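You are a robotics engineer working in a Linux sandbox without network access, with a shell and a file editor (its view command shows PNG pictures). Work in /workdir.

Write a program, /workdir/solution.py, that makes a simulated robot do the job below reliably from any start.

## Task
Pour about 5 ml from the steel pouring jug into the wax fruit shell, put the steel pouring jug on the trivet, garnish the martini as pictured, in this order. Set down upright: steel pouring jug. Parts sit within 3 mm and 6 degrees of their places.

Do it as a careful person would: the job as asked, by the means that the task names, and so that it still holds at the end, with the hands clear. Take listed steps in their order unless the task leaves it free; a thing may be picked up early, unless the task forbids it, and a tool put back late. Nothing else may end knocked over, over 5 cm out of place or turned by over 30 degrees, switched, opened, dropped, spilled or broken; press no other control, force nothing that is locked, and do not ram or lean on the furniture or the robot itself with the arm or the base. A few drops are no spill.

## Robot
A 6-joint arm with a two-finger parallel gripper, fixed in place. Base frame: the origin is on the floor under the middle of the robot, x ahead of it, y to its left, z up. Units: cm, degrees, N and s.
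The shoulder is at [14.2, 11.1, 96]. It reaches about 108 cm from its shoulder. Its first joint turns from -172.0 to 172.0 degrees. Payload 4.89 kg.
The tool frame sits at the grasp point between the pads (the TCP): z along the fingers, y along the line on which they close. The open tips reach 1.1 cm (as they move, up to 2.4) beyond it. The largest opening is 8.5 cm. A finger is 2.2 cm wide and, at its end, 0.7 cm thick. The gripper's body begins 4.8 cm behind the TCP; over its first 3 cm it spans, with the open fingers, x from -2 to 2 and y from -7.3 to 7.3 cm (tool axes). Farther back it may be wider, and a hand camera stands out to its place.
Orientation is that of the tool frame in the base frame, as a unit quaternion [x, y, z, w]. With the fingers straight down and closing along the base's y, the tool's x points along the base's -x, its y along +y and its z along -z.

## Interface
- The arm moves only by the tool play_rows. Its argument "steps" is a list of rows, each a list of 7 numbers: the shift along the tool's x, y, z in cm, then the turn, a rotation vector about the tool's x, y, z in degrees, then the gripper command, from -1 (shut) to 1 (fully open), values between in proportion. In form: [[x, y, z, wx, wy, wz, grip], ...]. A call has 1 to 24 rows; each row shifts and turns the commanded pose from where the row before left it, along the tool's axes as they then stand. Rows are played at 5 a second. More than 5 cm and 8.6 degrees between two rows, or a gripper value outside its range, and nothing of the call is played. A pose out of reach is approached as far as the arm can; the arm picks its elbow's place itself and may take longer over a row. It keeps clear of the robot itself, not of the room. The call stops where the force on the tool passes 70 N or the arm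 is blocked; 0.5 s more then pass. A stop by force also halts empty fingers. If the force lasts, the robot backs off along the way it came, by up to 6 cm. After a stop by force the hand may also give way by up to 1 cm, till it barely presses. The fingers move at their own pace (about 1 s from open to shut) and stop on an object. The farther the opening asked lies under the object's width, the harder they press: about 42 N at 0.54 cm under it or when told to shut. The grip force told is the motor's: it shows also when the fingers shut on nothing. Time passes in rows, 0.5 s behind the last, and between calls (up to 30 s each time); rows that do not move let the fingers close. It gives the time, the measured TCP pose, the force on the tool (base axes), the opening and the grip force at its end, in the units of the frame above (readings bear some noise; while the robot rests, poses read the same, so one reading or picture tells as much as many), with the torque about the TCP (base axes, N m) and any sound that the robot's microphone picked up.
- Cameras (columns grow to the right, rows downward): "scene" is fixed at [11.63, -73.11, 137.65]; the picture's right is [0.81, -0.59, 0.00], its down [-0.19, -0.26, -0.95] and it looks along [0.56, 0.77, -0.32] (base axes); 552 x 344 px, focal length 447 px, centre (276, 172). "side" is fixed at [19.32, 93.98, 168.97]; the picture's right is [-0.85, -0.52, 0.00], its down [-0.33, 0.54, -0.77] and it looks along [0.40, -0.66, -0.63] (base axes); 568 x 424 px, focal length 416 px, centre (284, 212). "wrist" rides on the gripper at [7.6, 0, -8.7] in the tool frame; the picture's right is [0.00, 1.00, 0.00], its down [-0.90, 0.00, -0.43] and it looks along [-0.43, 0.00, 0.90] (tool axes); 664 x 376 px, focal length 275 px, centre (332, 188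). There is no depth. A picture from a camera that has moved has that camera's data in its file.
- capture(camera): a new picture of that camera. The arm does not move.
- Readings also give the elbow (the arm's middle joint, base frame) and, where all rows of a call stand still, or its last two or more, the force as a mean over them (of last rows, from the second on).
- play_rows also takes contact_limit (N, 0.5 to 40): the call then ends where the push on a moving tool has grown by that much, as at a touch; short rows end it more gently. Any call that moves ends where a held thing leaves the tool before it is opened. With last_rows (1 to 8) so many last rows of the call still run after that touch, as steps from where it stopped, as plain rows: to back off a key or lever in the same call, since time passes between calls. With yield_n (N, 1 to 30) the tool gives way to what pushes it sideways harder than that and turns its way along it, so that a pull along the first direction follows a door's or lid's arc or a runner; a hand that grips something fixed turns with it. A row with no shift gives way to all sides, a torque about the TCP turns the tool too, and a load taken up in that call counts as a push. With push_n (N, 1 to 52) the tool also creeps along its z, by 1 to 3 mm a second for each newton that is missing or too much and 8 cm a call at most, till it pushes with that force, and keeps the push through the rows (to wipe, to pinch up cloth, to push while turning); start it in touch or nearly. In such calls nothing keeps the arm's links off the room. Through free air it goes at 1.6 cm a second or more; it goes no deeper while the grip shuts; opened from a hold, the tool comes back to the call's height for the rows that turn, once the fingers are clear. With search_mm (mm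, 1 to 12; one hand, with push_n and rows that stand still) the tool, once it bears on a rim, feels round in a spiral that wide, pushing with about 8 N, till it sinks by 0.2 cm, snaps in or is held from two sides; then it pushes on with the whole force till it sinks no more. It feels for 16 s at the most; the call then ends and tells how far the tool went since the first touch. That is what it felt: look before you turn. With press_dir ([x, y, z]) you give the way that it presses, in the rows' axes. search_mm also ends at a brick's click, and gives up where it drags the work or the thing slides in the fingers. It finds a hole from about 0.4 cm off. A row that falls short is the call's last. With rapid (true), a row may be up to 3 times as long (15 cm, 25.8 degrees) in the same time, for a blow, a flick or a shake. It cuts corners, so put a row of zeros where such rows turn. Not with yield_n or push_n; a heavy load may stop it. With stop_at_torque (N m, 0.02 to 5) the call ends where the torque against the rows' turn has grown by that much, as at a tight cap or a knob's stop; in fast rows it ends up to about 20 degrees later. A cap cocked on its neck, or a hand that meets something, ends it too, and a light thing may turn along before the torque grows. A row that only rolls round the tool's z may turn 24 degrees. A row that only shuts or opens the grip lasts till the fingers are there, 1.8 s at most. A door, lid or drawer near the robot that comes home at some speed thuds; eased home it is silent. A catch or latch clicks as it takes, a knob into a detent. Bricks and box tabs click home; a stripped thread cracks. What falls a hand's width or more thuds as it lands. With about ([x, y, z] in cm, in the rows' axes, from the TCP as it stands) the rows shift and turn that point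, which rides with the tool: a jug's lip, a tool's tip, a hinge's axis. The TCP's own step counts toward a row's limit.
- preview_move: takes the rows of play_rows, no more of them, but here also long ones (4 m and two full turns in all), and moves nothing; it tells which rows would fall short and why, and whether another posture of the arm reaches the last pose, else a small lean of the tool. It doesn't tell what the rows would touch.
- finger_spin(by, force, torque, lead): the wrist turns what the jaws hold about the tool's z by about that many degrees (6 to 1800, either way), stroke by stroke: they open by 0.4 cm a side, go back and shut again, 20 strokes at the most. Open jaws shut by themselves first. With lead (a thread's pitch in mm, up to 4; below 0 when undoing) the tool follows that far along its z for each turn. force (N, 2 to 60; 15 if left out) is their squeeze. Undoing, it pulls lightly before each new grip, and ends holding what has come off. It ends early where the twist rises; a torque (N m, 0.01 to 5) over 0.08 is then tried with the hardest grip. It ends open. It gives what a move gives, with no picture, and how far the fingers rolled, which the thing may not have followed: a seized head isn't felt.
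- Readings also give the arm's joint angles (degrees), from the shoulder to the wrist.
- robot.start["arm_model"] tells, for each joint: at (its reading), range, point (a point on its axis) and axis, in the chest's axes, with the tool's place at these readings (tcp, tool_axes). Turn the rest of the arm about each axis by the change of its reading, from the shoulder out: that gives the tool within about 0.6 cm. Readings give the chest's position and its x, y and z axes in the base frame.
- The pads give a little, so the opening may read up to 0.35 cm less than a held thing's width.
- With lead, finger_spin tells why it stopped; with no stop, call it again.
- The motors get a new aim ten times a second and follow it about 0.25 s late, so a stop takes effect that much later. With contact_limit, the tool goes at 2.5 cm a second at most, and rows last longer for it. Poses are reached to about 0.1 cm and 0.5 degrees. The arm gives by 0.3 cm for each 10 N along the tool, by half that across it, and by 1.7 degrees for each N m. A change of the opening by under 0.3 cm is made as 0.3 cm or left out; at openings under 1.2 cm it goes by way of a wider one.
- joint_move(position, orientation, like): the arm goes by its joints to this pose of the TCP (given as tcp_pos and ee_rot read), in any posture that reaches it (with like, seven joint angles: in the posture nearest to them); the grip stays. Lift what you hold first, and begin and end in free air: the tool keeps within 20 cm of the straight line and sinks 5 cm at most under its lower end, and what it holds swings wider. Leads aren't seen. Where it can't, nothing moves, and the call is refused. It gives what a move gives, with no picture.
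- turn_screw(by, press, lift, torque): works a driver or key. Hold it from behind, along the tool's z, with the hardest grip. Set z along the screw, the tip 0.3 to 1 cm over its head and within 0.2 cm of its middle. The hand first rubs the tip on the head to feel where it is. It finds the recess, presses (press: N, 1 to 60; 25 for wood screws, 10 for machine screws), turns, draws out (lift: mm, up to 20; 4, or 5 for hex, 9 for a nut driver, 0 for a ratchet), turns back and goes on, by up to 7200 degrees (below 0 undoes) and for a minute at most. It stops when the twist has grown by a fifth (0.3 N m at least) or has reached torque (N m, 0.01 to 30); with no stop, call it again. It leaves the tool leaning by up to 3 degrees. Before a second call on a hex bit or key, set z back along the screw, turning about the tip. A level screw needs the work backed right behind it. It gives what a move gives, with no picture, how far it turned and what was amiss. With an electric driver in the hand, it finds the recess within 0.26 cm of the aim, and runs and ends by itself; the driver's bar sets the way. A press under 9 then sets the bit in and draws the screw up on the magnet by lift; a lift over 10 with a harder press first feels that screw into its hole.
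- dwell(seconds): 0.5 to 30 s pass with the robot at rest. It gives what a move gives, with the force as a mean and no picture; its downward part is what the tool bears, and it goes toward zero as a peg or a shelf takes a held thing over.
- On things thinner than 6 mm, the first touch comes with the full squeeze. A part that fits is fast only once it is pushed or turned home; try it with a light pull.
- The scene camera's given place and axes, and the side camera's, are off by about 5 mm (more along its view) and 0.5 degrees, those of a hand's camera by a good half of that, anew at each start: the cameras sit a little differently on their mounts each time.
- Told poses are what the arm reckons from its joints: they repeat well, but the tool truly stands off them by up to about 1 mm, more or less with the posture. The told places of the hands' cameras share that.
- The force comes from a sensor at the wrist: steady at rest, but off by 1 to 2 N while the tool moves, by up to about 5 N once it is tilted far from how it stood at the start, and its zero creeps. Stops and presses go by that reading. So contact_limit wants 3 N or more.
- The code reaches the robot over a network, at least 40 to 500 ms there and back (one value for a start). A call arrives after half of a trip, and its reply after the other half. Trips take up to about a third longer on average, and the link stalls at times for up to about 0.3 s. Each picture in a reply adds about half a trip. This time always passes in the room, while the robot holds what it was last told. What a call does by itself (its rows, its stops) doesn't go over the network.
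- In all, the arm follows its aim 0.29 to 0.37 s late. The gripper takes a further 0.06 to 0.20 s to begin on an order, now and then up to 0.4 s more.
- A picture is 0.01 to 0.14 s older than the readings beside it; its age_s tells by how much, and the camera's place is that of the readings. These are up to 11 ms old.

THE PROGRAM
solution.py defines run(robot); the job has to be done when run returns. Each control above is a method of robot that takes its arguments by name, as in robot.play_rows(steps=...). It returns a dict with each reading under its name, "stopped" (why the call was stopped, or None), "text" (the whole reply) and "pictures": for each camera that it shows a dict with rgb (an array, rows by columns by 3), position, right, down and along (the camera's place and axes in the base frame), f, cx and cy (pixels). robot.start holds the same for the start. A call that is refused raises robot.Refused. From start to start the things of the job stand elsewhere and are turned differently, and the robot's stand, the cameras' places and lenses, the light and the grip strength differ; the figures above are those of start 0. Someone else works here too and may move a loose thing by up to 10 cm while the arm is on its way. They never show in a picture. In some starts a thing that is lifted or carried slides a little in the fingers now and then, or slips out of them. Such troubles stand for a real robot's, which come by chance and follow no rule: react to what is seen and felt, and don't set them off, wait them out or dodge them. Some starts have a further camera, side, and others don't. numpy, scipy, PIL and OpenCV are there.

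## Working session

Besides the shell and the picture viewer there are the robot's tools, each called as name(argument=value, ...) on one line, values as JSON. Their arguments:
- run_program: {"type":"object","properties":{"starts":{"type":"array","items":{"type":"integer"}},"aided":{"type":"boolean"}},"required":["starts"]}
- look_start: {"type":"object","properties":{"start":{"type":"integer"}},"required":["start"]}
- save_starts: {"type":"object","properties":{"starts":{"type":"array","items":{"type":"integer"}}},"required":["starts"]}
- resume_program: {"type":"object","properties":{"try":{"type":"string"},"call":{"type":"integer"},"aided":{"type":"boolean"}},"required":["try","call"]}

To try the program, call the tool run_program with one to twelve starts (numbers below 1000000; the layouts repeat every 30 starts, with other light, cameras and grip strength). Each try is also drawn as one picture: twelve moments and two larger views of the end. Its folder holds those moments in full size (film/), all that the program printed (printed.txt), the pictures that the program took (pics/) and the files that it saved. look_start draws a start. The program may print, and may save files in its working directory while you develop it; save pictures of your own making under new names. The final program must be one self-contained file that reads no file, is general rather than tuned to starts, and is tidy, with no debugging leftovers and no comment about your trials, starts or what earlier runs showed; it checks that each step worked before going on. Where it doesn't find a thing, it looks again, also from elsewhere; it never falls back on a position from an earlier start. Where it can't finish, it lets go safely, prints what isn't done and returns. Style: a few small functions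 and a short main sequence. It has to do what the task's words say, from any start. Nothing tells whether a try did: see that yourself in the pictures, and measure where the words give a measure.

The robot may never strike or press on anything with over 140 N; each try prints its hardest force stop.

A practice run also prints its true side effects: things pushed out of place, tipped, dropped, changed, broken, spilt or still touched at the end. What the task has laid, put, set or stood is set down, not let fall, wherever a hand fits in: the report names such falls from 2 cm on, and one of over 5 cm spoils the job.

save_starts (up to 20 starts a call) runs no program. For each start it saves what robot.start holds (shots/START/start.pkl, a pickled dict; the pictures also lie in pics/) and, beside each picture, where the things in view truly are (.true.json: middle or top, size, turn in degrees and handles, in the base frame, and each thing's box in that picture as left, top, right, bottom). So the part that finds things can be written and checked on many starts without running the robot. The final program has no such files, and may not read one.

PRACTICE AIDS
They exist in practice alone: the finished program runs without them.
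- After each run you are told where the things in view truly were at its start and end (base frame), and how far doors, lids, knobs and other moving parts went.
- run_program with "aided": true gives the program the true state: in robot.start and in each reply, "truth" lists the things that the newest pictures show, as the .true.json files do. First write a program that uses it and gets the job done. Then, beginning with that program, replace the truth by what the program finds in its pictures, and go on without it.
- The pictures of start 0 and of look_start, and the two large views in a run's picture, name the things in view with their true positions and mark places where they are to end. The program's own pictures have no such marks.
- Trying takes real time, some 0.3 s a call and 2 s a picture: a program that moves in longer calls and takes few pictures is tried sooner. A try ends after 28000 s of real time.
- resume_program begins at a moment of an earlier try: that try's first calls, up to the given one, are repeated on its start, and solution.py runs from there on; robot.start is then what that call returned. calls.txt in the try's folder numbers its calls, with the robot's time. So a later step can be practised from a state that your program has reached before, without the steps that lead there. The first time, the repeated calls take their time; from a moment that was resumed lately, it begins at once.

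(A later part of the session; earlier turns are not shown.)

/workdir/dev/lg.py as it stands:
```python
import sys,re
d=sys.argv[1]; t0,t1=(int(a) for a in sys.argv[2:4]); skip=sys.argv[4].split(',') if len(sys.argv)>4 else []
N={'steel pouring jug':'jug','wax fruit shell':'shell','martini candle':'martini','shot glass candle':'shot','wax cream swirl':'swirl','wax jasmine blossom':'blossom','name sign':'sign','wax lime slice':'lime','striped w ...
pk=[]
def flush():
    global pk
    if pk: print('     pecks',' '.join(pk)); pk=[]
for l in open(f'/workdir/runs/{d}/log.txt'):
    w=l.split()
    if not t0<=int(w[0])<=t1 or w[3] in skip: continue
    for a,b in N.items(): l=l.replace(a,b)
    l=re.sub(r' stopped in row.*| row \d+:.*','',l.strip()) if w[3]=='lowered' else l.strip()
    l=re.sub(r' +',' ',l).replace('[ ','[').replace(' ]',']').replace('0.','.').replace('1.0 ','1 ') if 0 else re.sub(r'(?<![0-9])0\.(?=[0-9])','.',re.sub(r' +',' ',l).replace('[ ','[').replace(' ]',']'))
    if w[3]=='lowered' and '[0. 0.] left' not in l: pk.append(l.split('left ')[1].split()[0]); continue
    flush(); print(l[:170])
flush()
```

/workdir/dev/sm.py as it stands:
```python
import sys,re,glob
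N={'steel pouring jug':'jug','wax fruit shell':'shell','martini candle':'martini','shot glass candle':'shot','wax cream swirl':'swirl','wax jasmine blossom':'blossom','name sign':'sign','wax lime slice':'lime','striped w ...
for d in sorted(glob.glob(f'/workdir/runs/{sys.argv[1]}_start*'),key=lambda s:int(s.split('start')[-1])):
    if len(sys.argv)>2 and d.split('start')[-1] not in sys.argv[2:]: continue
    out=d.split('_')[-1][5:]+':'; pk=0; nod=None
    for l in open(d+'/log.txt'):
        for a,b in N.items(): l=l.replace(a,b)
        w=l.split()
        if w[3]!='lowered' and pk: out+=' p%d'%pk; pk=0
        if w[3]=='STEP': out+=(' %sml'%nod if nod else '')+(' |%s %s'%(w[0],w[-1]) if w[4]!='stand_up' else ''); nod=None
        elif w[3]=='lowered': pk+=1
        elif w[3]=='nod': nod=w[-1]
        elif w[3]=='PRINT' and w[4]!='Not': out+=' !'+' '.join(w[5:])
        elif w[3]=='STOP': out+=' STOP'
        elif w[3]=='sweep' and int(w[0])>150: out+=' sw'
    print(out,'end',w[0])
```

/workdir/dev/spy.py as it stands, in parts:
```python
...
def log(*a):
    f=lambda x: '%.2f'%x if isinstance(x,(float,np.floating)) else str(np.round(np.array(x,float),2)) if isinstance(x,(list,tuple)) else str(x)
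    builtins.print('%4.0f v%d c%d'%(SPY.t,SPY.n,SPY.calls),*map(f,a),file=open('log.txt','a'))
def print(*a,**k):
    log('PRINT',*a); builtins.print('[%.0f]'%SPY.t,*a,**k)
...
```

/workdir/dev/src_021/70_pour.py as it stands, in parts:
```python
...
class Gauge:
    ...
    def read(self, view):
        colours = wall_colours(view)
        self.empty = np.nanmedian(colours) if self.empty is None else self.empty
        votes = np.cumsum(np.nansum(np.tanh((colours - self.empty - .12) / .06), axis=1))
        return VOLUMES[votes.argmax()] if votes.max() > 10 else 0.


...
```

run_program(starts=[1,3,4,7,8,10,13,17,20,22,24,27], aided=true)

```text
start 1: the program ran to its end; ended at 936 s after 578 calls; force stops 0; side effects: none; picture: runs/021_start1/film.png
truly, at the start (base frame, cm): steel pouring jug middle [54.0, -4.1, 97.8], turned 115.0 degrees; wax fruit shell middle [55.5, 13.3, 91.1], turned -104.0 degrees; trivet top [76.5, -19.5, 91.8], turned -90.0 degrees; serving board middle [54.1, 35.6, 90.9], turned 171.0 degrees; martini candle middle [62.7, 70.0, 99.9], turned -4.0 degrees; shot glass candle middle [51.5, 50.9, 95.6], turned -137.0 degrees; wax cream swirl middle [52.9, 59.4, 92.4], turned -110.0 degrees; name sign middle [46.6, 56.3, 92.4], turned -96.0 degrees; wax jasmine blossom middle [47.5, 65.2, 92.3], turned -96.0 degrees; wax lime slice middle [49.7, 71.6, 92.4], turned -96.0 degrees; striped wax straw middle [63.4, 52.6, 94.2], turned -96.0 degrees; waxy teaspoon middle [77.1, 12.5, 90.7], turned -1.0 degrees; trivet middle [76.5, -19.5, 90.9], turned -90.0 degrees
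truly, at the end (base frame, cm): steel pouring jug middle [75.0, -21.0, 99.6], turned 44.0 degrees; wax fruit shell middle [55.5, 13.3, 91.1], turned -104.0 degrees; trivet top [76.5, -19.5, 91.8], turned -90.0 degrees; serving board middle [53.8, 35.8, 90.9], turned 171.0 degrees; martini candle middle [59.5, 33.7, 99.8], turned 169.0 degrees; shot glass candle middle [47.4, 33.8, 95.3], turned -146.0 degrees; wax cream swirl middle [47.4, 33.8, 97.8], turned -90.0 degrees; name sign middle [47.1, 41.1, 92.8], turned -9.0 degrees; wax jasmine blossom middle [53.6, 39.9, 92.6], turned -129.0 degrees; wax lime slice middle [49.7, 71.6, 92.4], turned -96.0 degrees; striped wax straw middle [60.1, 30.8, 109.3], turned -93.0 degrees; martini leaflet middle [83.4, 43.5, 103.3], turned -90.0 degrees; garnish board middle [55.7, 61.9, 90.7], turned -96.0 degrees; waxy teaspoon middle [77.1, 12.5, 90.7], turned -1.0 degrees; cardboard wick holder middle [100.8, 53.4, 106.6], turned -90.0 degrees; cocktail glass candle middle [100.6, 53.3, 100.3], turned -90.0 degrees
truly, parts that move: hot plate dial turns from 0 (shut) to 240 (open) degrees: 0 at the start, 0 to 0 on the way, 0 at the end; kitchen scale tare button slides from 0 (shut) to 2 (open) mm: -0 at the start, -0 to -0 on the way, -0 at the end; garland stem turns from 0 (shut) to 70 (open) degrees: 0 at the start, 0 to 0 on the way, 0 at the end
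[819] the name sign does not go in
[936] Not done: placing the wax lime slice, placing the wax fruit shell

start 3: the program ran to its end; ended at 909 s after 594 calls; force stops 0; side effects: none; picture: runs/021_start3/film.png
truly, at the start (base frame, cm): steel pouring jug middle [73.8, -4.6, 97.8], turned 103.0 degrees; wax fruit shell middle [65.4, 10.6, 91.1], turned -107.0 degrees; trivet top [86.5, -24.5, 91.8], turned -90.0 degrees; serving board middle [68.0, 29.0, 90.9], turned -105.0 degrees; martini candle middle [69.1, 70.0, 99.9], turned -88.0 degrees; shot glass candle middle [68.8, 48.6, 95.6], turned -70.0 degrees; wax cream swirl middle [73.6, 60.9, 92.4], turned 11.0 degrees; name sign middle [57.7, 52.4, 92.4], turned -90.0 degrees; wax jasmine blossom middle [54.0, 55.9, 91.5], turned -140.0 degrees; wax lime slice middle [59.2, 67.9, 92.4], turned -90.0 degrees; striped wax straw middle [74.6, 50.4, 94.2], turned -90.0 degrees
truly, at the end (base frame, cm): steel pouring jug middle [85.5, -26.1, 99.6], turned 59.0 degrees; wax fruit shell middle [70.1, 32.3, 108.0], turned -101.0 degrees; trivet top [86.5, -24.5, 91.8], turned -90.0 degrees; serving board middle [68.0, 29.1, 90.9], turned -105.0 degrees; martini candle middle [70.7, 34.6, 99.8], turned -104.0 degrees; shot glass candle middle [69.4, 22.5, 95.3], turned -101.0 degrees; wax cream swirl middle [69.5, 22.5, 97.8], turned 29.0 degrees; name sign middle [62.0, 22.9, 92.8], turned -106.0 degrees; wax jasmine blossom middle [64.1, 29.3, 92.6], turned -105.0 degrees; wax lime slice middle [70.3, 37.3, 108.2], turned -104.0 degrees; striped wax straw middle [73.7, 35.1, 109.3], turned -90.0 degrees; martini leaflet middle [93.3, 44.1, 103.3], turned -90.0 degrees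; waxy teaspoon middle [87.1, 7.5, 90.7], turned -1.0 degrees; garnish board middle [66.2, 58.9, 90.7], turned -90.0 degrees; cardboard wick holder middle [110.8, 48.4, 106.6], turned -90.0 degrees; cocktail glass candle middle [110.6, 48.3, 100.3], turned -90.0 degrees
truly, parts that move: kitchen scale tare button slides from 0 (shut) to 2 (open) mm: -0 at the start, -0 to -0 on the way, -0 at the end; garland stem turns from 0 (shut) to 70 (open) degrees: 0 at the start, 0 to 0.6 on the way, 0 at the end; hot plate dial turns from 0 (shut) to 240 (open) degrees: 0 at the start, 0 to 0 on the way, 0 at the end
[909] Done.

start 4: the program ran to its end; ended at 815 s after 539 calls; force stops 0; side effects: none; picture: runs/021_start4/film.png
truly, at the start (base frame, cm): steel pouring jug middle [43.7, -19.9, 97.8], turned 19.0 degrees; wax fruit shell middle [47.8, -2.0, 91.1], turned -84.0 degrees; trivet top [66.5, -34.5, 91.8], turned -90.0 degrees; serving board middle [44.9, 17.3, 90.9], turned 22.0 degrees; martini candle middle [53.2, 72.4, 94.2], turned -3.0 degrees; shot glass candle middle [41.1, 30.2, 92.0], turned -4.0 degrees; wax cream swirl middle [47.7, 38.1, 92.4], turned -3.0 degrees; name sign middle [37.3, 42.6, 92.4], turned -92.0 degrees; wax jasmine blossom middle [40.2, 61.6, 91.5], turned -126.0 degrees; wax lime slice middle [39.4, 58.0, 92.4], turned -92.0 degrees; striped wax straw middle [54.3, 40.0, 94.2], turned -92.0 degrees
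truly, at the end (base frame, cm): steel pouring jug middle [65.5, -36.3, 99.6], turned 59.0 degrees; wax fruit shell middle [41.8, 16.9, 108.0], turned 19.0 degrees; trivet top [66.5, -34.5, 91.8], turned -90.0 degrees; serving board middle [45.3, 17.2, 90.9], turned 22.0 degrees; martini candle middle [39.4, 16.1, 99.8], turned 20.0 degrees; shot glass candle middle [49.8, 22.2, 95.3], turned -77.0 degrees; wax cream swirl middle [49.9, 22.3, 97.8], turned -1.0 degrees; name sign middle [53.8, 16.0, 92.8], turned -158.0 degrees; wax jasmine blossom middle [47.4, 13.7, 92.6], turned 142.0 degrees; wax lime slice middle [37.5, 14.2, 108.2], turned -160.0 degrees; striped wax straw middle [37.3, 18.3, 109.3], turned -147.0 degrees; martini leaflet middle [71.8, 33.0, 103.3], turned -85.0 degrees; garnish board middle [46.1, 48.8, 90.7], turned -92.0 degrees
truly, parts that move: hot plate dial turns from 0 (shut) to 240 (open) degrees: 0 at the start, 0 to 0 on the way, 0 at the end; kitchen scale tare button slides from 0 (shut) to 2 (open) mm: -0 at the start, -0 to -0 on the way, -0 at the end; garland stem turns from 0 (shut) to 70 (open) degrees: 0 at the start, 0 to 0 on the way, 0 at the end; garland stem turns from 0 (shut) to 70 (open) degrees: 0.2 at the start, 0.2 to 0.2 on the way, 0.2 at the end; garland stem turns from 0 (shut) to 70 (open) degrees: 0 at the start, 0 to 0 on the way, 0 at the end
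[815] Done.

start 7: the program ran to its end; ended at 933 s after 534 calls; force stops 0; side effects: none; picture: runs/021_start7/film.png
truly, at the start (base frame, cm): steel pouring jug middle [68.3, -9.8, 97.8], turned -6.0 degrees; wax fruit shell middle [66.8, 6.9, 91.1], turned -93.0 degrees; trivet top [86.5, -29.5, 91.8], turned -90.0 degrees; serving board middle [64.6, 30.0, 90.9], turned 166.0 degrees; martini candle middle [72.6, 76.3, 94.2], turned 21.0 degrees; shot glass candle middle [73.5, 52.9, 95.6], turned 73.0 degrees; wax cream swirl middle [52.5, 64.3, 91.7], turned 151.0 degrees; name sign middle [57.5, 47.5, 92.4], turned -90.0 degrees; wax jasmine blossom middle [51.9, 50.5, 91.0], turned -80.0 degrees; wax lime slice middle [59.0, 63.0, 92.4], turned -90.0 degrees; striped wax straw middle [74.5, 45.5, 94.2], turned -90.0 degrees
truly, at the end (base frame, cm): steel pouring jug middle [84.5, -30.1, 99.6], turned 13.0 degrees; wax fruit shell middle [66.8, 6.9, 91.1], turned -93.0 degrees; trivet top [86.5, -29.5, 91.8], turned -90.0 degrees; serving board middle [64.3, 30.2, 90.9], turned 165.0 degrees; martini candle middle [69.7, 27.6, 99.8], turned 163.0 degrees; shot glass candle middle [57.7, 28.8, 95.3], turned 29.0 degrees; wax cream swirl middle [57.6, 28.8, 97.8], turned 75.0 degrees; name sign middle [57.5, 47.5, 92.4], turned -90.0 degrees; wax jasmine blossom middle [64.6, 34.3, 92.6], turned 45.0 degrees; wax lime slice middle [59.0, 63.0, 92.4], turned -90.0 degrees; striped wax straw middle [74.5, 45.5, 94.2], turned -90.0 degrees; garnish board middle [66.0, 54.0, 90.7], turned -90.0 degrees; martini leaflet middle [91.0, 37.9, 103.3], turned -95.0 degrees; kitchen scale tare button middle [79.4, 72.5, 91.9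], slid to -0.0 (shut 0.0, open 0.2); waxy teaspoon middle [87.1, 2.5, 90.7], turned -1.0 degrees
truly, parts that move: kitchen scale tare button slides from 0 (shut) to 2 (open) mm: -0 at the start, -0 to -0 on the way, -0 at the end; hot plate dial turns from 0 (shut) to 240 (open) degrees: 0 at the start, 0 to 0 on the way, 0 at the end
[933] Not done: placing the name sign, placing the striped wax straw, placing the wax lime slice, placing the wax fruit shell

start 8: the program ran to its end; ended at 1001 s after 512 calls; force stops 0; side effects: none; picture: runs/021_start8/film.png
truly, at the start (base frame, cm): steel pouring jug middle [49.0, 1.0, 97.8], turned -28.0 degrees; wax fruit shell middle [44.4, 16.8, 91.1], turned -76.0 degrees; trivet top [66.5, -19.5, 91.8], turned -90.0 degrees; serving board middle [48.0, 34.6, 90.9], turned -72.0 degrees; martini candle middle [56.0, 76.5, 99.9], turned -176.0 degrees; shot glass candle middle [54.7, 47.5, 92.1], turned 177.0 degrees; wax cream swirl middle [45.5, 72.9, 92.4], turned 95.0 degrees; name sign middle [37.4, 59.7, 92.4], turned -92.0 degrees; wax jasmine blossom middle [37.8, 68.6, 92.3], turned -92.0 degrees; wax lime slice middle [39.5, 75.1, 92.4], turned -92.0 degrees; striped wax straw middle [54.3, 56.9, 94.2], turned -92.0 degrees; trivet middle [66.5, -19.5, 90.9], turned -90.0 degrees; waxy teaspoon middle [67.1, 12.5, 90.7], turned -1.0 degrees; dial thermometer middle [86.2, -27.3, 100.7], turned -90.0 degrees
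truly, at the end (base frame, cm): steel pouring jug middle [66.0, -21.5, 99.6], turned 75.0 degrees; wax fruit shell middle [44.4, 16.8, 91.1], turned -76.0 degrees; serving board middle [39.1, 35.0, 90.9], turned -70.0 degrees; martini candle middle [38.1, 41.0, 99.8], turned -69.0 degrees; shot glass candle middle [43.9, 30.4, 95.3], turned 123.0 degrees; wax cream swirl middle [44.0, 30.4, 97.8], turned 91.0 degrees; name sign middle [37.6, 26.5, 92.8], turned 109.0 degrees; wax jasmine blossom middle [35.6, 33.0, 92.6], turned 108.0 degrees; wax lime slice middle [39.5, 75.1, 92.4], turned -92.0 degrees; striped wax straw middle [54.3, 56.9, 94.2], turned -92.0 degrees; waxy teaspoon middle [67.1, 12.5, 90.7], turned -1.0 degrees
truly, parts that move: hot plate dial turns from 0 (shut) to 240 (open) degrees: 0 at the start, 0 to 0 on the way, 0 at the end; kitchen scale tare button slides from 0 (shut) to 2 (open) mm: -0 at the start, -0 to -0 on the way, -0 at the end; garland stem turns from 0 (shut) to 70 (open) degrees: 0 at the start, -0.1 to 0 on the way, -0.1 at the end; thermometer needle turns from -45 (shut) to 225 (open) degrees: 0 at the start, 0 to 0 on the way, 0 at the end
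[328] no way to get hold of the shot glass candle
[422] the serving board is not where it was
[1000] Not done: placing the striped wax straw, placing the wax lime slice, placing the wax fruit shell

start 10: the program ran to its end; ended at 830 s after 563 calls; force stops 0; side effects: none; picture: runs/021_start10/film.png
truly, at the start (base frame, cm): steel pouring jug middle [46.3, -2.8, 97.8], turned 79.0 degrees; wax fruit shell middle [47.5, 10.0, 91.1], turned -103.0 degrees; trivet top [71.5, -24.5, 91.8], turned -90.0 degrees; serving board middle [45.7, 27.9, 90.9], turned -91.0 degrees; martini candle middle [53.0, 67.6, 99.9], turned 163.0 degrees; shot glass candle middle [46.7, 54.6, 95.6], turned 6.0 degrees; wax cream swirl middle [58.1, 55.1, 92.4], turned -55.0 degrees; name sign middle [41.2, 51.3, 92.4], turned -86.0 degrees; wax jasmine blossom middle [61.0, 44.3, 91.0], turned -161.0 degrees; wax lime slice middle [41.6, 66.9, 92.4], turned -86.0 degrees; striped wax straw middle [58.3, 50.5, 94.2], turned -86.0 degrees; garnish board middle [49.2, 58.4, 90.7], turned -86.0 degrees
truly, at the end (base frame, cm): steel pouring jug middle [70.4, -26.3, 99.6], turned 59.0 degrees; wax fruit shell middle [46.9, 31.2, 108.0], turned -94.0 degrees; trivet top [71.5, -24.5, 91.8], turned -90.0 degrees; serving board middle [45.7, 27.7, 90.9], turned -90.0 degrees; martini candle middle [47.0, 33.7, 99.8], turned -92.0 degrees; shot glass candle middle [48.7, 21.6, 95.3], turned -54.0 degrees; wax cream swirl middle [48.8, 21.6, 97.8], turned -45.0 degrees; name sign middle [41.5, 20.2, 92.8], turned 89.0 degrees; wax jasmine blossom middle [41.6, 26.9, 92.6], turned -90.0 degrees; wax lime slice middle [46.1, 36.2, 108.2], turned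 -93.0 degrees; striped wax straw middle [49.8, 34.8, 109.3], turned -103.0 degrees; martini leaflet middle [76.6, 34.9, 103.3], turned -94.0 degrees
truly, parts that move: hot plate dial turns from 0 (shut) to 240 (open) degrees: 0 at the start, 0 to 0 on the way, 0 at the end; kitchen scale tare button slides from 0 (shut) to 2 (open) mm: -0 at the start, -0 to -0 on the way, -0 at the end; garland stem turns from 0 (shut) to 70 (open) degrees: 0 at the start, 0 to 0 on the way, 0 at the end
[830] Done.

start 13: the program ran to its end; ended at 908 s after 587 calls; force stops 0; side effects: none; picture: runs/021_start13/film.png
truly, at the start (base frame, cm): steel pouring jug middle [51.3, -1.8, 97.8], turned -33.0 degrees; wax fruit shell middle [58.0, 12.8, 91.1], turned -99.0 degrees; trivet top [76.5, -19.5, 91.8], turned -90.0 degrees; serving board middle [53.4, 33.8, 90.9], turned -59.0 degrees; martini candle middle [61.9, 66.8, 99.9], turned -60.0 degrees; shot glass candle middle [56.0, 55.5, 95.6], turned -90.0 degrees; wax cream swirl middle [53.2, 77.3, 91.7], turned 114.0 degrees; name sign middle [47.5, 57.5, 92.4], turned -90.0 degrees; wax jasmine blossom middle [47.5, 66.5, 92.3], turned -90.0 degrees; wax lime slice middle [49.0, 73.0, 92.4], turned -90.0 degrees; striped wax straw middle [64.5, 55.5, 94.2], turned -90.0 degrees
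truly, at the end (base frame, cm): steel pouring jug middle [75.4, -21.4, 99.6], turned 60.0 degrees; wax fruit shell middle [52.6, 37.5, 108.0], turned -50.0 degrees; trivet top [76.5, -19.5, 91.8], turned -90.0 degrees; serving board middle [53.3, 33.8, 90.9], turned -58.0 degrees; martini candle middle [51.2, 39.5, 99.8], turned -55.0 degrees; shot glass candle middle [59.0, 30.3, 95.3], turned -133.0 degrees; wax cream swirl middle [59.1, 30.3, 97.8], turned -26.0 degrees; name sign middle [53.7, 25.3, 92.8], turned 121.0 degrees; wax jasmine blossom middle [50.3, 31.0, 92.6], turned -59.0 degrees; wax lime slice middle [49.0, 41.0, 108.2], turned -55.0 degrees; striped wax straw middle [52.8, 42.1, 109.3], turned -116.0 degrees; martini leaflet middle [80.5, 50.6, 103.3], turned -92.0 degrees; garnish board middle [56.0, 64.1, 90.7], turned -90.0 degrees; waxy teaspoon middle [77.1, 12.5, 90.7], turned -1.0 degrees; cardboard wick holder middle [100.8, 53.4, 106.6], turned -90.0 degrees; cocktail glass candle middle [100.6, 53.3, 100.3], turned -90.0 degrees
truly, parts that move: hot plate dial turns from 0 (shut) to 240 (open) degrees: 0 at the start, 0 to 0 on the way, 0 at the end; kitchen scale tare button slides from 0 (shut) to 2 (open) mm: -0 at the start, -0 to -0 on the way, -0 at the end; garland stem turns from 0 (shut) to 70 (open) degrees: 0 at the start, 0 to 0 on the way, 0 at the end
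[750] the striped wax straw was not found
[908] Done.

start 17: the program ran to its end; ended at 945 s after 518 calls; force stops 0; side effects: none; picture: runs/021_start17/film.png
truly, at the start (base frame, cm): steel pouring jug middle [53.0, -4.7, 97.8], turned -15.0 degrees; wax fruit shell middle [47.6, 13.2, 91.1], turned -79.0 degrees; trivet top [71.5, -24.5, 91.8], turned -90.0 degrees; serving board middle [48.9, 32.9, 90.9], turned -10.0 degrees; martini candle middle [45.6, 80.1, 94.2], turned -126.0 degrees; shot glass candle middle [48.5, 49.6, 95.6], turned -112.0 degrees; wax cream swirl middle [37.1, 48.1, 91.8], turned 38.0 degrees; name sign middle [41.8, 51.6, 92.4], turned -93.0 degrees; wax jasmine blossom middle [42.3, 60.6, 92.3], turned -93.0 degrees; wax lime slice middle [44.1, 67.0, 92.4], turned -93.0 degrees; striped wax straw middle [58.7, 48.7, 94.2], turned -93.0 degrees; waxy teaspoon middle [72.1, 7.5, 90.7], turned -1.0 degrees
truly, at the end (base frame, cm): steel pouring jug middle [70.4, -26.4, 99.6], turned 60.0 degrees; wax fruit shell middle [47.6, 13.2, 91.1], turned -79.0 degrees; trivet top [71.5, -24.5, 91.8], turned -90.0 degrees; serving board middle [48.8, 32.6, 90.9], turned -8.0 degrees; martini candle middle [43.1, 34.6, 99.8], turned -8.0 degrees; shot glass candle middle [55.2, 34.7, 95.3], turned -122.0 degrees; wax cream swirl middle [55.3, 34.7, 97.8], turned 16.0 degrees; name sign middle [41.8, 51.6, 92.4], turned -93.0 degrees; wax jasmine blossom middle [49.0, 28.7, 92.6], turned -130.0 degrees; wax lime slice middle [44.1, 67.0, 92.4], turned -93.0 degrees; striped wax straw middle [58.7, 48.7, 94.2], turned -93.0 degrees; garnish board middle [50.7, 57.7, 90.7], turned -93.0 degrees; kitchen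 scale tare button middle [64.4, 77.5, 91.9], slid to -0.0 (shut 0.0, open 0.2); martini leaflet middle [77.3, 34.6, 103.3], turned -93.0 degrees; kitchen scale middle [73.0, 83.0, 90.9], turned -90.0 degrees
truly, parts that move: hot plate dial turns from 0 (shut) to 240 (open) degrees: 0 at the start, 0 to 0 on the way, 0 at the end; kitchen scale tare button slides from 0 (shut) to 2 (open) mm: -0 at the start, -0 to -0 on the way, -0 at the end; garland stem turns from 0 (shut) to 70 (open) degrees: 0 at the start, 0 to 0 on the way, 0 at the end
[916] the name sign does not go in
[944] Not done: placing the name sign, placing the striped wax straw, placing the wax lime slice, placing the wax fruit shell

start 20: the program ran to its end; ended at 950 s after 558 calls; force stops 0; side effects: none; picture: runs/021_start20/film.png
truly, at the start (base frame, cm): steel pouring jug middle [57.3, -8.6, 97.8], turned 73.0 degrees; wax fruit shell middle [64.4, 5.3, 91.1], turned -96.0 degrees; trivet top [81.5, -29.5, 91.8], turned -90.0 degrees; serving board middle [58.7, 24.1, 90.9], turned -23.0 degrees; martini candle middle [53.6, 72.1, 94.2], turned 173.0 degrees; shot glass candle middle [67.1, 47.4, 95.6], turned -153.0 degrees; wax cream swirl middle [60.4, 47.5, 92.4], turned 19.0 degrees; name sign middle [52.3, 42.8, 92.4], turned -82.0 degrees; wax jasmine blossom middle [51.1, 51.8, 92.3], turned -82.0 degrees; wax lime slice middle [51.7, 58.4, 92.4], turned -82.0 degrees; trivet middle [81.5, -29.5, 90.9], turned -90.0 degrees
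truly, at the end (base frame, cm): steel pouring jug middle [80.0, -31.1, 99.6], turned 42.0 degrees; wax fruit shell middle [55.6, 26.2, 108.0], turned -21.0 degrees; trivet top [81.5, -29.5, 91.8], turned -90.0 degrees; serving board middle [58.5, 23.9, 90.9], turned -22.0 degrees; martini candle middle [53.3, 27.3, 99.8], turned -25.0 degrees; shot glass candle middle [65.2, 24.4, 95.3], turned 172.0 degrees; wax cream swirl middle [65.2, 24.4, 97.8], turned 16.0 degrees; name sign middle [64.0, 17.2, 93.3], turned 158.0 degrees; wax jasmine blossom middle [57.8, 19.9, 92.6], turned -142.0 degrees; wax lime slice middle [50.6, 27.5, 108.2], turned -23.0 degrees; striped wax straw middle [53.4, 30.4, 109.3], turned -104.0 degrees; garnish board middle [59.8, 50.5, 90.7], turned -82.0 degrees; martini leaflet middle [89.1, 35.9, 103.3], turned -90.0 degrees; waxy teaspoon middle [82.1, 2.5, 90.7], turned -1.0 degrees
truly, parts that move: kitchen scale tare button slides from 0 (shut) to 2 (open) mm: -0 at the start, -0 to -0 on the way, -0 at the end; hot plate dial turns from 0 (shut) to 240 (open) degrees: 0 at the start, 0 to 0 on the way, 0 at the end; garland stem turns from 0 (shut) to 70 (open) degrees: 0 at the start, 0 to 0 on the way, 0 at the end; garland stem turns from 0 (shut) to 70 (open) degrees: 0 at the start, 0 to 0 on the way, 0 at the end; garland stem turns from 0 (shut) to 70 (open) degrees: -0.1 at the start, -0.1 to -0.1 on the way, -0.1 at the end; garland stem turns from 0 (shut) to 70 (open) degrees: 0.6 at the start, 0.6 to 0.6 on the way, 0.6 at the end; garland stem turns from 0 (shut) to 70 (open) degrees: 0 at the start, 0 to 0 on the way, 0 at the end
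[949] Done.

start 22: the program ran to its end; ended at 931 s after 609 calls; force stops 0; side effects: none; picture: runs/021_start22/film.png
truly, at the start (base frame, cm): steel pouring jug middle [65.1, -4.1, 97.8], turned 155.0 degrees; wax fruit shell middle [58.8, 10.0, 91.1], turned -104.0 degrees; trivet top [81.5, -24.5, 91.8], turned -90.0 degrees; serving board middle [58.9, 27.9, 90.9], turned -139.0 degrees; martini candle middle [64.0, 63.3, 99.9], turned -175.0 degrees; shot glass candle middle [59.7, 50.6, 95.6], turned 125.0 degrees; wax cream swirl middle [54.3, 59.2, 92.4], turned 132.0 degrees; name sign middle [52.7, 49.6, 92.4], turned -92.0 degrees; wax jasmine blossom middle [46.3, 58.8, 91.0], turned -79.0 degrees; wax lime slice middle [54.7, 65.0, 92.4], turned -92.0 degrees; striped wax straw middle [69.6, 47.0, 94.2], turned -92.0 degrees
truly, at the end (base frame, cm): steel pouring jug middle [80.0, -26.0, 99.6], turned 44.0 degrees; wax fruit shell middle [62.0, 29.0, 108.0], turned -138.0 degrees; trivet top [81.5, -24.5, 91.8], turned -90.0 degrees; serving board middle [58.7, 27.8, 90.9], turned -140.0 degrees; martini candle middle [64.0, 30.6, 99.8], turned -140.0 degrees; shot glass candle middle [55.9, 21.6, 95.3], turned 91.0 degrees; wax cream swirl middle [56.0, 21.6, 97.8], turned 136.0 degrees; name sign middle [50.2, 26.2, 92.8], turned -139.0 degrees; wax jasmine blossom middle [55.6, 30.3, 92.6], turned 41.0 degrees; wax lime slice middle [65.3, 33.0, 108.2], turned -138.0 degrees; striped wax straw middle [66.8, 29.2, 109.3], turned -95.0 degrees; martini leaflet middle [88.4, 33.8, 103.3], turned -89.0 degrees; waxy teaspoon middle [82.1, 7.5, 90.7], turned -1.0 degrees; garnish board middle [61.4, 55.8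, 90.7], turned -92.0 degrees
truly, parts that move: kitchen scale tare button slides from 0 (shut) to 2 (open) mm: -0 at the start, -0 to -0 on the way, -0 at the end; hot plate dial turns from 0 (shut) to 240 (open) degrees: 0 at the start, 0 to 0 on the way, 0 at the end; thermometer needle turns from -45 (shut) to 225 (open) degrees: 0 at the start, 0 to 0 on the way, 0 at the end
[931] Done.

start 24: the program ran to its end; ended at 812 s after 544 calls; force stops 0; side effects: none; picture: runs/021_start24/film.png
truly, at the start (base frame, cm): steel pouring jug middle [52.4, -21.6, 97.8], turned -9.0 degrees; wax fruit shell middle [52.4, -8.6, 91.1], turned -108.0 degrees; trivet top [71.5, -39.5, 91.8], turned -90.0 degrees; serving board middle [47.9, 15.4, 90.9], turned 112.0 degrees; martini candle middle [55.4, 44.9, 99.9], turned 81.0 degrees; shot glass candle middle [46.8, 35.4, 95.6], turned 99.0 degrees; wax cream swirl middle [44.5, 57.4, 91.7], turned 116.0 degrees; name sign middle [42.5, 37.5, 92.4], turned -90.0 degrees; wax jasmine blossom middle [37.1, 41.1, 91.0], turned -88.0 degrees; wax lime slice middle [44.0, 53.0, 92.4], turned -90.0 degrees; striped wax straw middle [59.5, 35.5, 94.2], turned -90.0 degrees; martini leaflet middle [74.6, 21.8, 103.3], turned -91.0 degrees; waxy teaspoon middle [72.1, -7.5, 90.7], turned -1.0 degrees
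truly, at the end (base frame, cm): steel pouring jug middle [69.7, -40.5, 99.6], turned 29.0 degrees; wax fruit shell middle [48.4, 11.6, 108.0], turned -37.0 degrees; trivet top [71.5, -39.5, 91.8], turned -90.0 degrees; serving board middle [48.0, 15.4, 90.9], turned 113.0 degrees; martini candle middle [49.4, 9.4, 99.8], turned 110.0 degrees; shot glass candle middle [42.9, 19.8, 95.3], turned 92.0 degrees; wax cream swirl middle [42.9, 19.8, 97.8], turned 63.0 degrees; name sign middle [47.3, 29.6, 91.8], turned -71.0 degrees; wax jasmine blossom middle [51.4, 17.7, 92.6], turned -67.0 degrees; wax lime slice middle [51.0, 7.6, 108.2], turned -70.0 degrees; striped wax straw middle [47.2, 7.4, 109.3], turned -142.0 degrees; martini leaflet middle [74.6, 21.8, 103.3], turned -91.0 degrees; garnish board middle [51.0, 44.0, 90.7], turned -90.0 degrees
truly, parts that move: kitchen scale tare button slides from 0 (shut) to 2 (open) mm: -0 at the start, -0 to -0 on the way, -0 at the end; hot plate dial turns from 0 (shut) to 240 (open) degrees: 0 at the start, 0 to 0 on the way, 0 at the end; thermometer needle turns from -45 (shut) to 225 (open) degrees: 0 at the start, 0 to 0 on the way, 0 at the end
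[578] the arm was held up on its way
[603] no way to get hold of the name sign
[670] the arm was held up on its way
[812] Done.

start 27: the program ran to its end; ended at 953 s after 497 calls; force stops 0; side effects: none; picture: runs/021_start27/film.png
truly, at the start (base frame, cm): steel pouring jug middle [69.5, -8.5, 97.8], turned -161.0 degrees; wax fruit shell middle [64.4, 4.2, 91.1], turned -79.0 degrees; trivet top [81.5, -29.5, 91.8], turned -90.0 degrees; serving board middle [64.7, 21.8, 90.9], turned 98.0 degrees; martini candle middle [67.1, 77.0, 94.2], turned 178.0 degrees; shot glass candle middle [52.3, 57.3, 95.6], turned 88.0 degrees; wax cream swirl middle [66.1, 52.5, 92.4], turned 45.0 degrees; name sign middle [52.5, 47.5, 92.4], turned -90.0 degrees; wax jasmine blossom middle [46.9, 47.2, 91.0], turned 23.0 degrees; wax lime slice middle [54.0, 63.0, 92.4], turned -90.0 degrees; striped wax straw middle [69.5, 45.5, 94.2], turned -90.0 degrees
truly, at the end (base frame, cm): steel pouring jug middle [79.7, -30.7, 99.6], turned 30.0 degrees; wax fruit shell middle [64.3, 3.3, 91.1], turned -77.0 degrees; trivet top [81.5, -29.5, 91.8], turned -90.0 degrees; serving board middle [64.9, 22.2, 90.9], turned 98.0 degrees; martini candle middle [64.6, 16.1, 99.8], turned 97.0 degrees; shot glass candle middle [61.1, 27.7, 95.3], turned 47.0 degrees; wax cream swirl middle [61.1, 27.8, 97.8], turned 45.0 degrees; name sign middle [52.5, 47.5, 92.4], turned -90.0 degrees; wax jasmine blossom middle [68.8, 23.6, 92.6], turned -158.0 degrees; wax lime slice middle [54.0, 63.0, 92.4], turned -90.0 degrees; striped wax straw middle [69.5, 45.5, 94.2], turned -90.0 degrees; martini leaflet middle [85.9, 27.7, 103.3], turned -93.0 degrees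; waxy teaspoon middle [82.1, 2.5, 90.7], turned -1.0 degrees; garnish board middle [61.0, 54.0, 90.7], turned -90.0 degrees
truly, parts that move: kitchen scale tare button slides from 0 (shut) to 2 (open) mm: -0 at the start, -0 to -0 on the way, -0 at the end; hot plate dial turns from 0 (shut) to 240 (open) degrees: 0 at the start, 0 to 0 on the way, 0 at the end; thermometer needle turns from -45 (shut) to 225 (open) degrees: 0 at the start, 0 to 0 on the way, 0 at the end; garland stem turns from 0 (shut) to 70 (open) degrees: 0.6 at the start, 0.6 to 0.6 on the way, 0.6 at the end; garland stem turns from 0 (shut) to 70 (open) degrees: 0 at the start, 0 to 0 on the way, 0 at the end; garland stem turns from 0 (shut) to 70 (open) degrees: 0.6 at the start, 0 to 0.6 on the way, 0 at the end; garland stem turns from 0 (shut) to 70 (open) degrees: 0.2 at the start, 0.2 to 0.2 on the way, 0.2 at the end; garland stem turns from 0 (shut) to 70 (open) degrees: 0 at the start, 0 to 0 on the way, 0 at the end
[372] the steel pouring jug has slid in the fingers
[953] Not done: placing the name sign, placing the striped wax straw, placing the wax lime slice, placing the wax fruit shell
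```

```bash
cd /workdir; ls runs/021_start3 | grep -v '^v[0-9]'; python - <<'E'
import re
s=open('dev/sm.py').read()
s=s.replace("if w[3]!='lowered' and pk:","if w[3] not in ('lowered','steered','sounded','stem','heel') and pk:")
open('dev/sm.py','w').write(s)
E
python dev/sm.py 021
```

```text
calls.txt
film
film.png
log.txt
pics
printed.txt
solution.py
1: |0 survey |86 calibrate |120 pour 5.42ml |258 park_jug p1 |286 martini p6 |458 shot p1 |515 swirl p1 |559 blossom p1 |615 sign p14 !sign does not go in p1 |886 straw p1 |936 lime |936 clear_away end 936
3: |0 survey |91 calibrate |119 pour 5.08ml |247 park_jug p1 |273 martini p3 |382 shot p1 sw sw sw sw |524 swirl p1 |574 blossom p1 |632 sign p7 |757 straw p1 |810 lime p1 |856 shell p1 |909 clear_away ! end 909
4: |0 survey |92 calibrate |123 pour 4.86ml |234 park_jug p1 p1 |299 martini p2 p2 |451 shot p1 |511 swirl p1 |557 blossom p1 |612 sign p1 |662 straw p1 |709 lime p1 |758 shell p1 |809 clear_away ! end 815
7: |0 survey sw sw |191 calibrate |219 pour 5.77ml |346 park_jug p1 p1 |420 martini p14 p1 |771 shot p1 |823 swirl p1 |870 blossom p1 |933 sign |933 clear_away end 933
8: |0 survey |96 calibrate |134 pour 4.86ml |282 park_jug p1 !way to get hold of the shot p1 |374 martini !board is not where it was sw p1 p1 |627 shot p1 |697 swirl p1 |757 blossom p1 |831 sign p8 |1000 straw |1000 clear_away end 1000
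10: |0 survey |88 calibrate |117 pour 5.31ml |238 park_jug p1 |262 martini p4 |380 shot p1 sw |454 swirl p1 |502 blossom p1 |555 sign p8 |686 straw p1 |734 lime p1 |780 shell p1 |828 clear_away ! end 830
13: |0 survey |84 calibrate |113 pour 5.31ml |226 park_jug p1 p1 |302 martini p1 |374 shot p1 |434 swirl p1 |483 blossom p1 |544 sign p1 |602 straw sw sw sw sw sw sw sw sw sw sw sw !straw was not found p1 |804 lime p1 |856 shell p1 |908 clear_away ! end 908
17: |0 survey |96 calibrate |130 pour 4.63ml |254 park_jug p1 p1 |335 martini p1 p2 |518 shot p1 |576 swirl p1 |630 blossom p1 |695 sign p14 !sign does not go in |944 clear_away end 944
20: |0 survey |90 calibrate |123 pour 4.52ml |269 park_jug p1 |293 martini p1 p1 |434 shot p1 |501 swirl p1 |557 blossom p1 |620 sign p3 |713 straw p1 |771 lime p2 |844 shell p1 p1 |949 clear_away ! end 949
22: |0 survey |88 calibrate |117 pour 4.63ml |246 park_jug p1 |272 martini p2 |362 shot p1 |421 swirl p1 |470 blossom p9 |624 sign p7 |742 straw p1 |790 lime p1 |838 shell p1 p1 |931 clear_away ! end 931
24: |0 survey |86 calibrate |118 pour 5.08ml |246 park_jug p1 p1 |320 martini p1 |384 shot p1 |436 swirl p1 |489 blossom p1 |554 sign STOP !arm was held up on its way sw !way to get hold of the sign |603 straw p1 |649 lime STOP !arm was held up on its way sw sw sw p1 |762 shell p1 |809 clear_away ! end 812
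27: |0 survey |126 calibrate |162 pour !jug has slid in the fingers 4.52ml |567 park_jug p1 |598 martini p1 p2 |762 shot p1 |828 swirl p1 |880 blossom p1 |953 sign |953 clear_away end 953
```

```bash
cd /workdir && cat > dev/p2.py <<'E'
import sys,re
import numpy as np
for a in sys.argv[2:]:
    d,key=a.split(':'); out=[]; st=''
    for l in open(f'runs/{sys.argv[1]}_start{d}/log.txt'):
        g=re.findall(r'\[(.*?)\]',l); f=lambda s:np.array(s.split(),float); w=l.split()
        if w[3]=='steered': st='s%d,%d '%tuple((100*f(g[0])[:2]).round())
        if 'heel stopped' in l: st+='HS%s%s '%(g[0][-12:].split()[-2:],f(g[1]).round())
        if w[3]=='stem' and key=='blossom': st='st%s'%f(g[0])[3:5].round(1)
        if w[3]=='sounded' and key in l: out.append(st*(key=='blossom')+'(h%d b%d,%d)'%(round(100*float(l.split('[')[0].split()[-2])),*(100*f(g[0])[:2]).round())); st=''
        if w[3]=='lowered' and key in l:
            out.append(st+'@%d,%d:%d'%(*(100*f(g[1])).round(),round(100*float(l.split('left ')[1].split()[0])))); st=''
    print(a,' '.join(out[:16]))
E
python dev/p2.py 021 1:sign 3:sign 8:sign 10:sign 17:sign 20:sign 22:sign 4:sign 13:sign 1:martini 3:martini 7:martini 10:martini 22:martini 22:blossom 20:lime; python dev/lg.py 021_start24 554 603; python dev/lg.py 021_start24 649 700 sweep
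```

```text
1:sign (h-2 b8,5) s4,9 @0,1:93 (h0 b-1,-2) s3,-3 @-2,0:88 (h1 b3,0) s7,7 @0,2:96 (h-1 b-2,1) s-3,-1 @1,-2:100 (h-4 b0,1) s4,2 @-3,-4:103 (h2 b0,-1) s3,-4 @-1,-1:93 (h1 b-2,0) s5,0 @2,-1:81 (h5 b0,-1) s4,3 @-1,5:87
3:sign (h1 b0,10) s1,-3 @8,-5:82 (h-1 b1,4) s7,-1 @3,-7:85 (h-2 b0,0) s3,1 @6,-3:98 (h-1 b1,1) s2,2 @-3,-5:93 (h1 b0,-1) s0,2 @-1,4:97 (h-3 b-1,1) s2,6 @2,-3:99 (h1 b1,-1) s3,-6 @7,0:-1
8:sign (h25 b-4,-1) s3,-1 @1,4:94 (h-1 b-3,-1) s4,1 @3,5:93 (h0 b0,0) s-1,4 @7,-6:97 (h0 b1,0) s4,-2 @4,0:95 (h0 b-3,-1) s-4,6 @4,-3:96 (h-2 b2,1) s-5,-1 @0,4:100 (h1 b-2,-1) s-3,5 @2,4:99 (h-2 b-1,0) s-5,0 @4,-5:4
10:sign (h-2 b-4,0) s-7,4 @-6,2:101 (h1 b1,0) s-3,1 @1,-2:98 (h0 b-1,0) s0,4 @3,1:99 (h0 b-1,0) s0,1 @2,-1:98 (h0 b-1,0) s-6,-5 @2,-3:99 (h1 b1,0) s0,4 @5,-1:95 (h-2 b2,0) s-8,3 @-5,0:99 (h-2 b1,0) s-6,-3 @-3,-2:2
17:sign (h0 b-1,-5) s3,2 @6,2:97 (h0 b0,-1) s1,-4 @-5,0:97 (h1 b1,4) s-7,0 @9,-2:97 (h-2 b0,2) s4,0 @-2,8:97 (h1 b9,0) s-6,-5 @10,-8:93 (h-2 b7,-10) s-5,2 @2,5:99 (h1 b2,3) s2,9 @4,4:97 (h0 b0,5) s2,2 @-3,7:98
20:sign (h0 b-3,-6) s1,-3 @2,1:87 (h7 b3,0) s-4,1 @-2,2:48 (h14 b2,-4) s4,-5 @4,-4:8
22:sign (h1 b2,12) s3,0 @1,-5:89 (h0 b3,1) s-2,6 @-1,2:94 (h1 b0,0) s-1,-5 @-11,3:99 (h-2 b0,2) s-2,-2 @2,-1:99 (h1 b5,1) s4,-7 @9,0:99 (h1 b-1,0) s-3,5 @1,3:99 (h-1 b-3,2) s4,0 @1,0:0
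4:sign (h0 b-3,-18) s5,8 @2,7:-1
13:sign (h4 b-4,-6) s-1,-2 @-1,6:-1
1:martini (h17 b0,0) @3,0:35 (h-3 b0,0) @2,-3:37 (h0 b0,0) @1,0:42 (h2 b0,0) @-2,-5:44 (h1 b0,0) @2,-2:36 (h0 b0,0) @-1,2:19
3:martini (h15 b0,0) @-1,-3:35 (h-2 b0,0) @2,-5:34 (h3 b0,0) @-8,5:4
7:martini (h10 b0,0) HS['0.2', '-0.33'][ 5. -1.  4.] @-1,-4:47 (h-6 b0,0) HS['0.2', '-0.33'][5. 0. 3.] @0,-2:50 (h3 b0,0) HS['0.2', '-0.33'][2. 2. 3.] @1,3:50 (h-2 b0,0) @1,-1:54 (h4 b0,0) @0,0:47 (h-2 b0,0) @3,-2:43 (h-2 b0,0) @0,-4:40 (h-3 b0,0) HS['0.2', '-0.33'][2. 2. 2.] @0,-3:54
10:martini (h17 b0,0) @0,0:41 (h-1 b0,0) @2,2:39 (h0 b0,0) @-1,2:32 (h2 b0,0) @2,-2:4
22:martini (h4 b0,0) @3,0:48 (h9 b0,0) @-6,1:-1
22:blossom st[ 0.  -0.6](h5 b-3,0) s-4,-1 @-7,-1:120 st[-0.1 -0.3](h0 b-3,-1) s2,2 @-3,12:120 st[0.1 0.3](h0 b-1,1) s0,-4 @-2,8:122 st[-0.  0.](h0 b1,2) s5,-4 @0,-2:119 st[-0.1 -0. ](h1 b1,1) s-4,2 @-3,3:120 st[-0.  -0.2](h-1 b0,1) s-4,3 @-5,5:120 st[-0.1 -0.3](h1 b0,-1) s1,2 @-3,0:119 st[0.1 0.2](h1 b-1,-1) s-2,6 @-4,4:118
20:lime (h1 b10,-1) s4,-6 @-5,-3:54 (h0 b-2,1) s0,-4 @-7,-2:1
554 v135 c337 inspect blossom .38 [-.02 .1 .04] .20
554 v135 c337 refit board .66 [-.02 .03 -0. 0. 0. 0.] 3
554 v135 c337 seated blossom [.1 -.03 -0.] .20 -.20
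554 v135 c337 STEP assemble sign
562 v138 c343 inspect sign .77 [.08 .15 -0.] 1.52
562 v138 c343 plan sign 1.60 [-.84 -0. -4.26 -46.59 -0. -173.87] [.3 0.]
570 v141 c350 refit sign .73 [-0. .12 -0. 1.3 -0. -.35] 3
574 v141 c352 gripped sign [-.03 .04 .03 .1 -.11 -.27] .29 29.40 [0. 2. .9]
575 v141 c353 lifted .29 29.70 [.2 1.6 -.3]
578 v142 c355 STOP stopped in row 7: the held thing left the tool; the commanded pose is now the measured one None .00 26.00
578 v142 c355 PRINT the arm was held up on its way
585 v145 c363 inspect sign .25 [-2.75 -1.15 1.55] 88.89
590 v148 c369 sweep sign [.4 51.09 24.74 91.55] [.4 47.74 29.97 91.72]
598 v151 c375 inspect sign .22 [3.36 -1.19 .09] 89.55
603 v154 c381 inspect sign .36 [-1.98 -2.17 .02] 89.30
603 v154 c381 PRINT no way to get hold of the sign
603 v154 c381 STEP assemble straw
649 v168 c418 inspect straw .49 [-.02 .04 -.01] .17
649 v168 c418 refit martini .71 [-.07 -.03 0. -0. 0. -0.] 3
649 v168 c418 seated straw [.08 -.02 -0.] .17 -6.83
649 v168 c418 STEP assemble lime
654 v171 c424 inspect lime .60 [.12 -0. -0.] 1.17
654 v171 c424 plan lime .76 [-0. 0. -4.09 0. 0. 0.] [.6 180.]
663 v174 c431 refit lime .72 [-.02 .01 0. .24 -0. -2.32] 3
666 v174 c433 gripped lime [-.02 -.01 .06 0. -.27 .21] .60 33.20 [-.3 .2 .5]
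668 v174 c434 lifted .60 33.00 [-.3 -.1 -.4]
670 v175 c436 STOP stopped in row 7: the held thing left the tool; the commanded pose is now the measured one None .00 27.90
670 v175 c436 PRINT the arm was held up on its way
678 v178 c444 inspect lime .00 [-1.69 -.34 0.] .00
694 v184 c456 inspect lime .23 [.46 -1.07 2.33] 109.91
```

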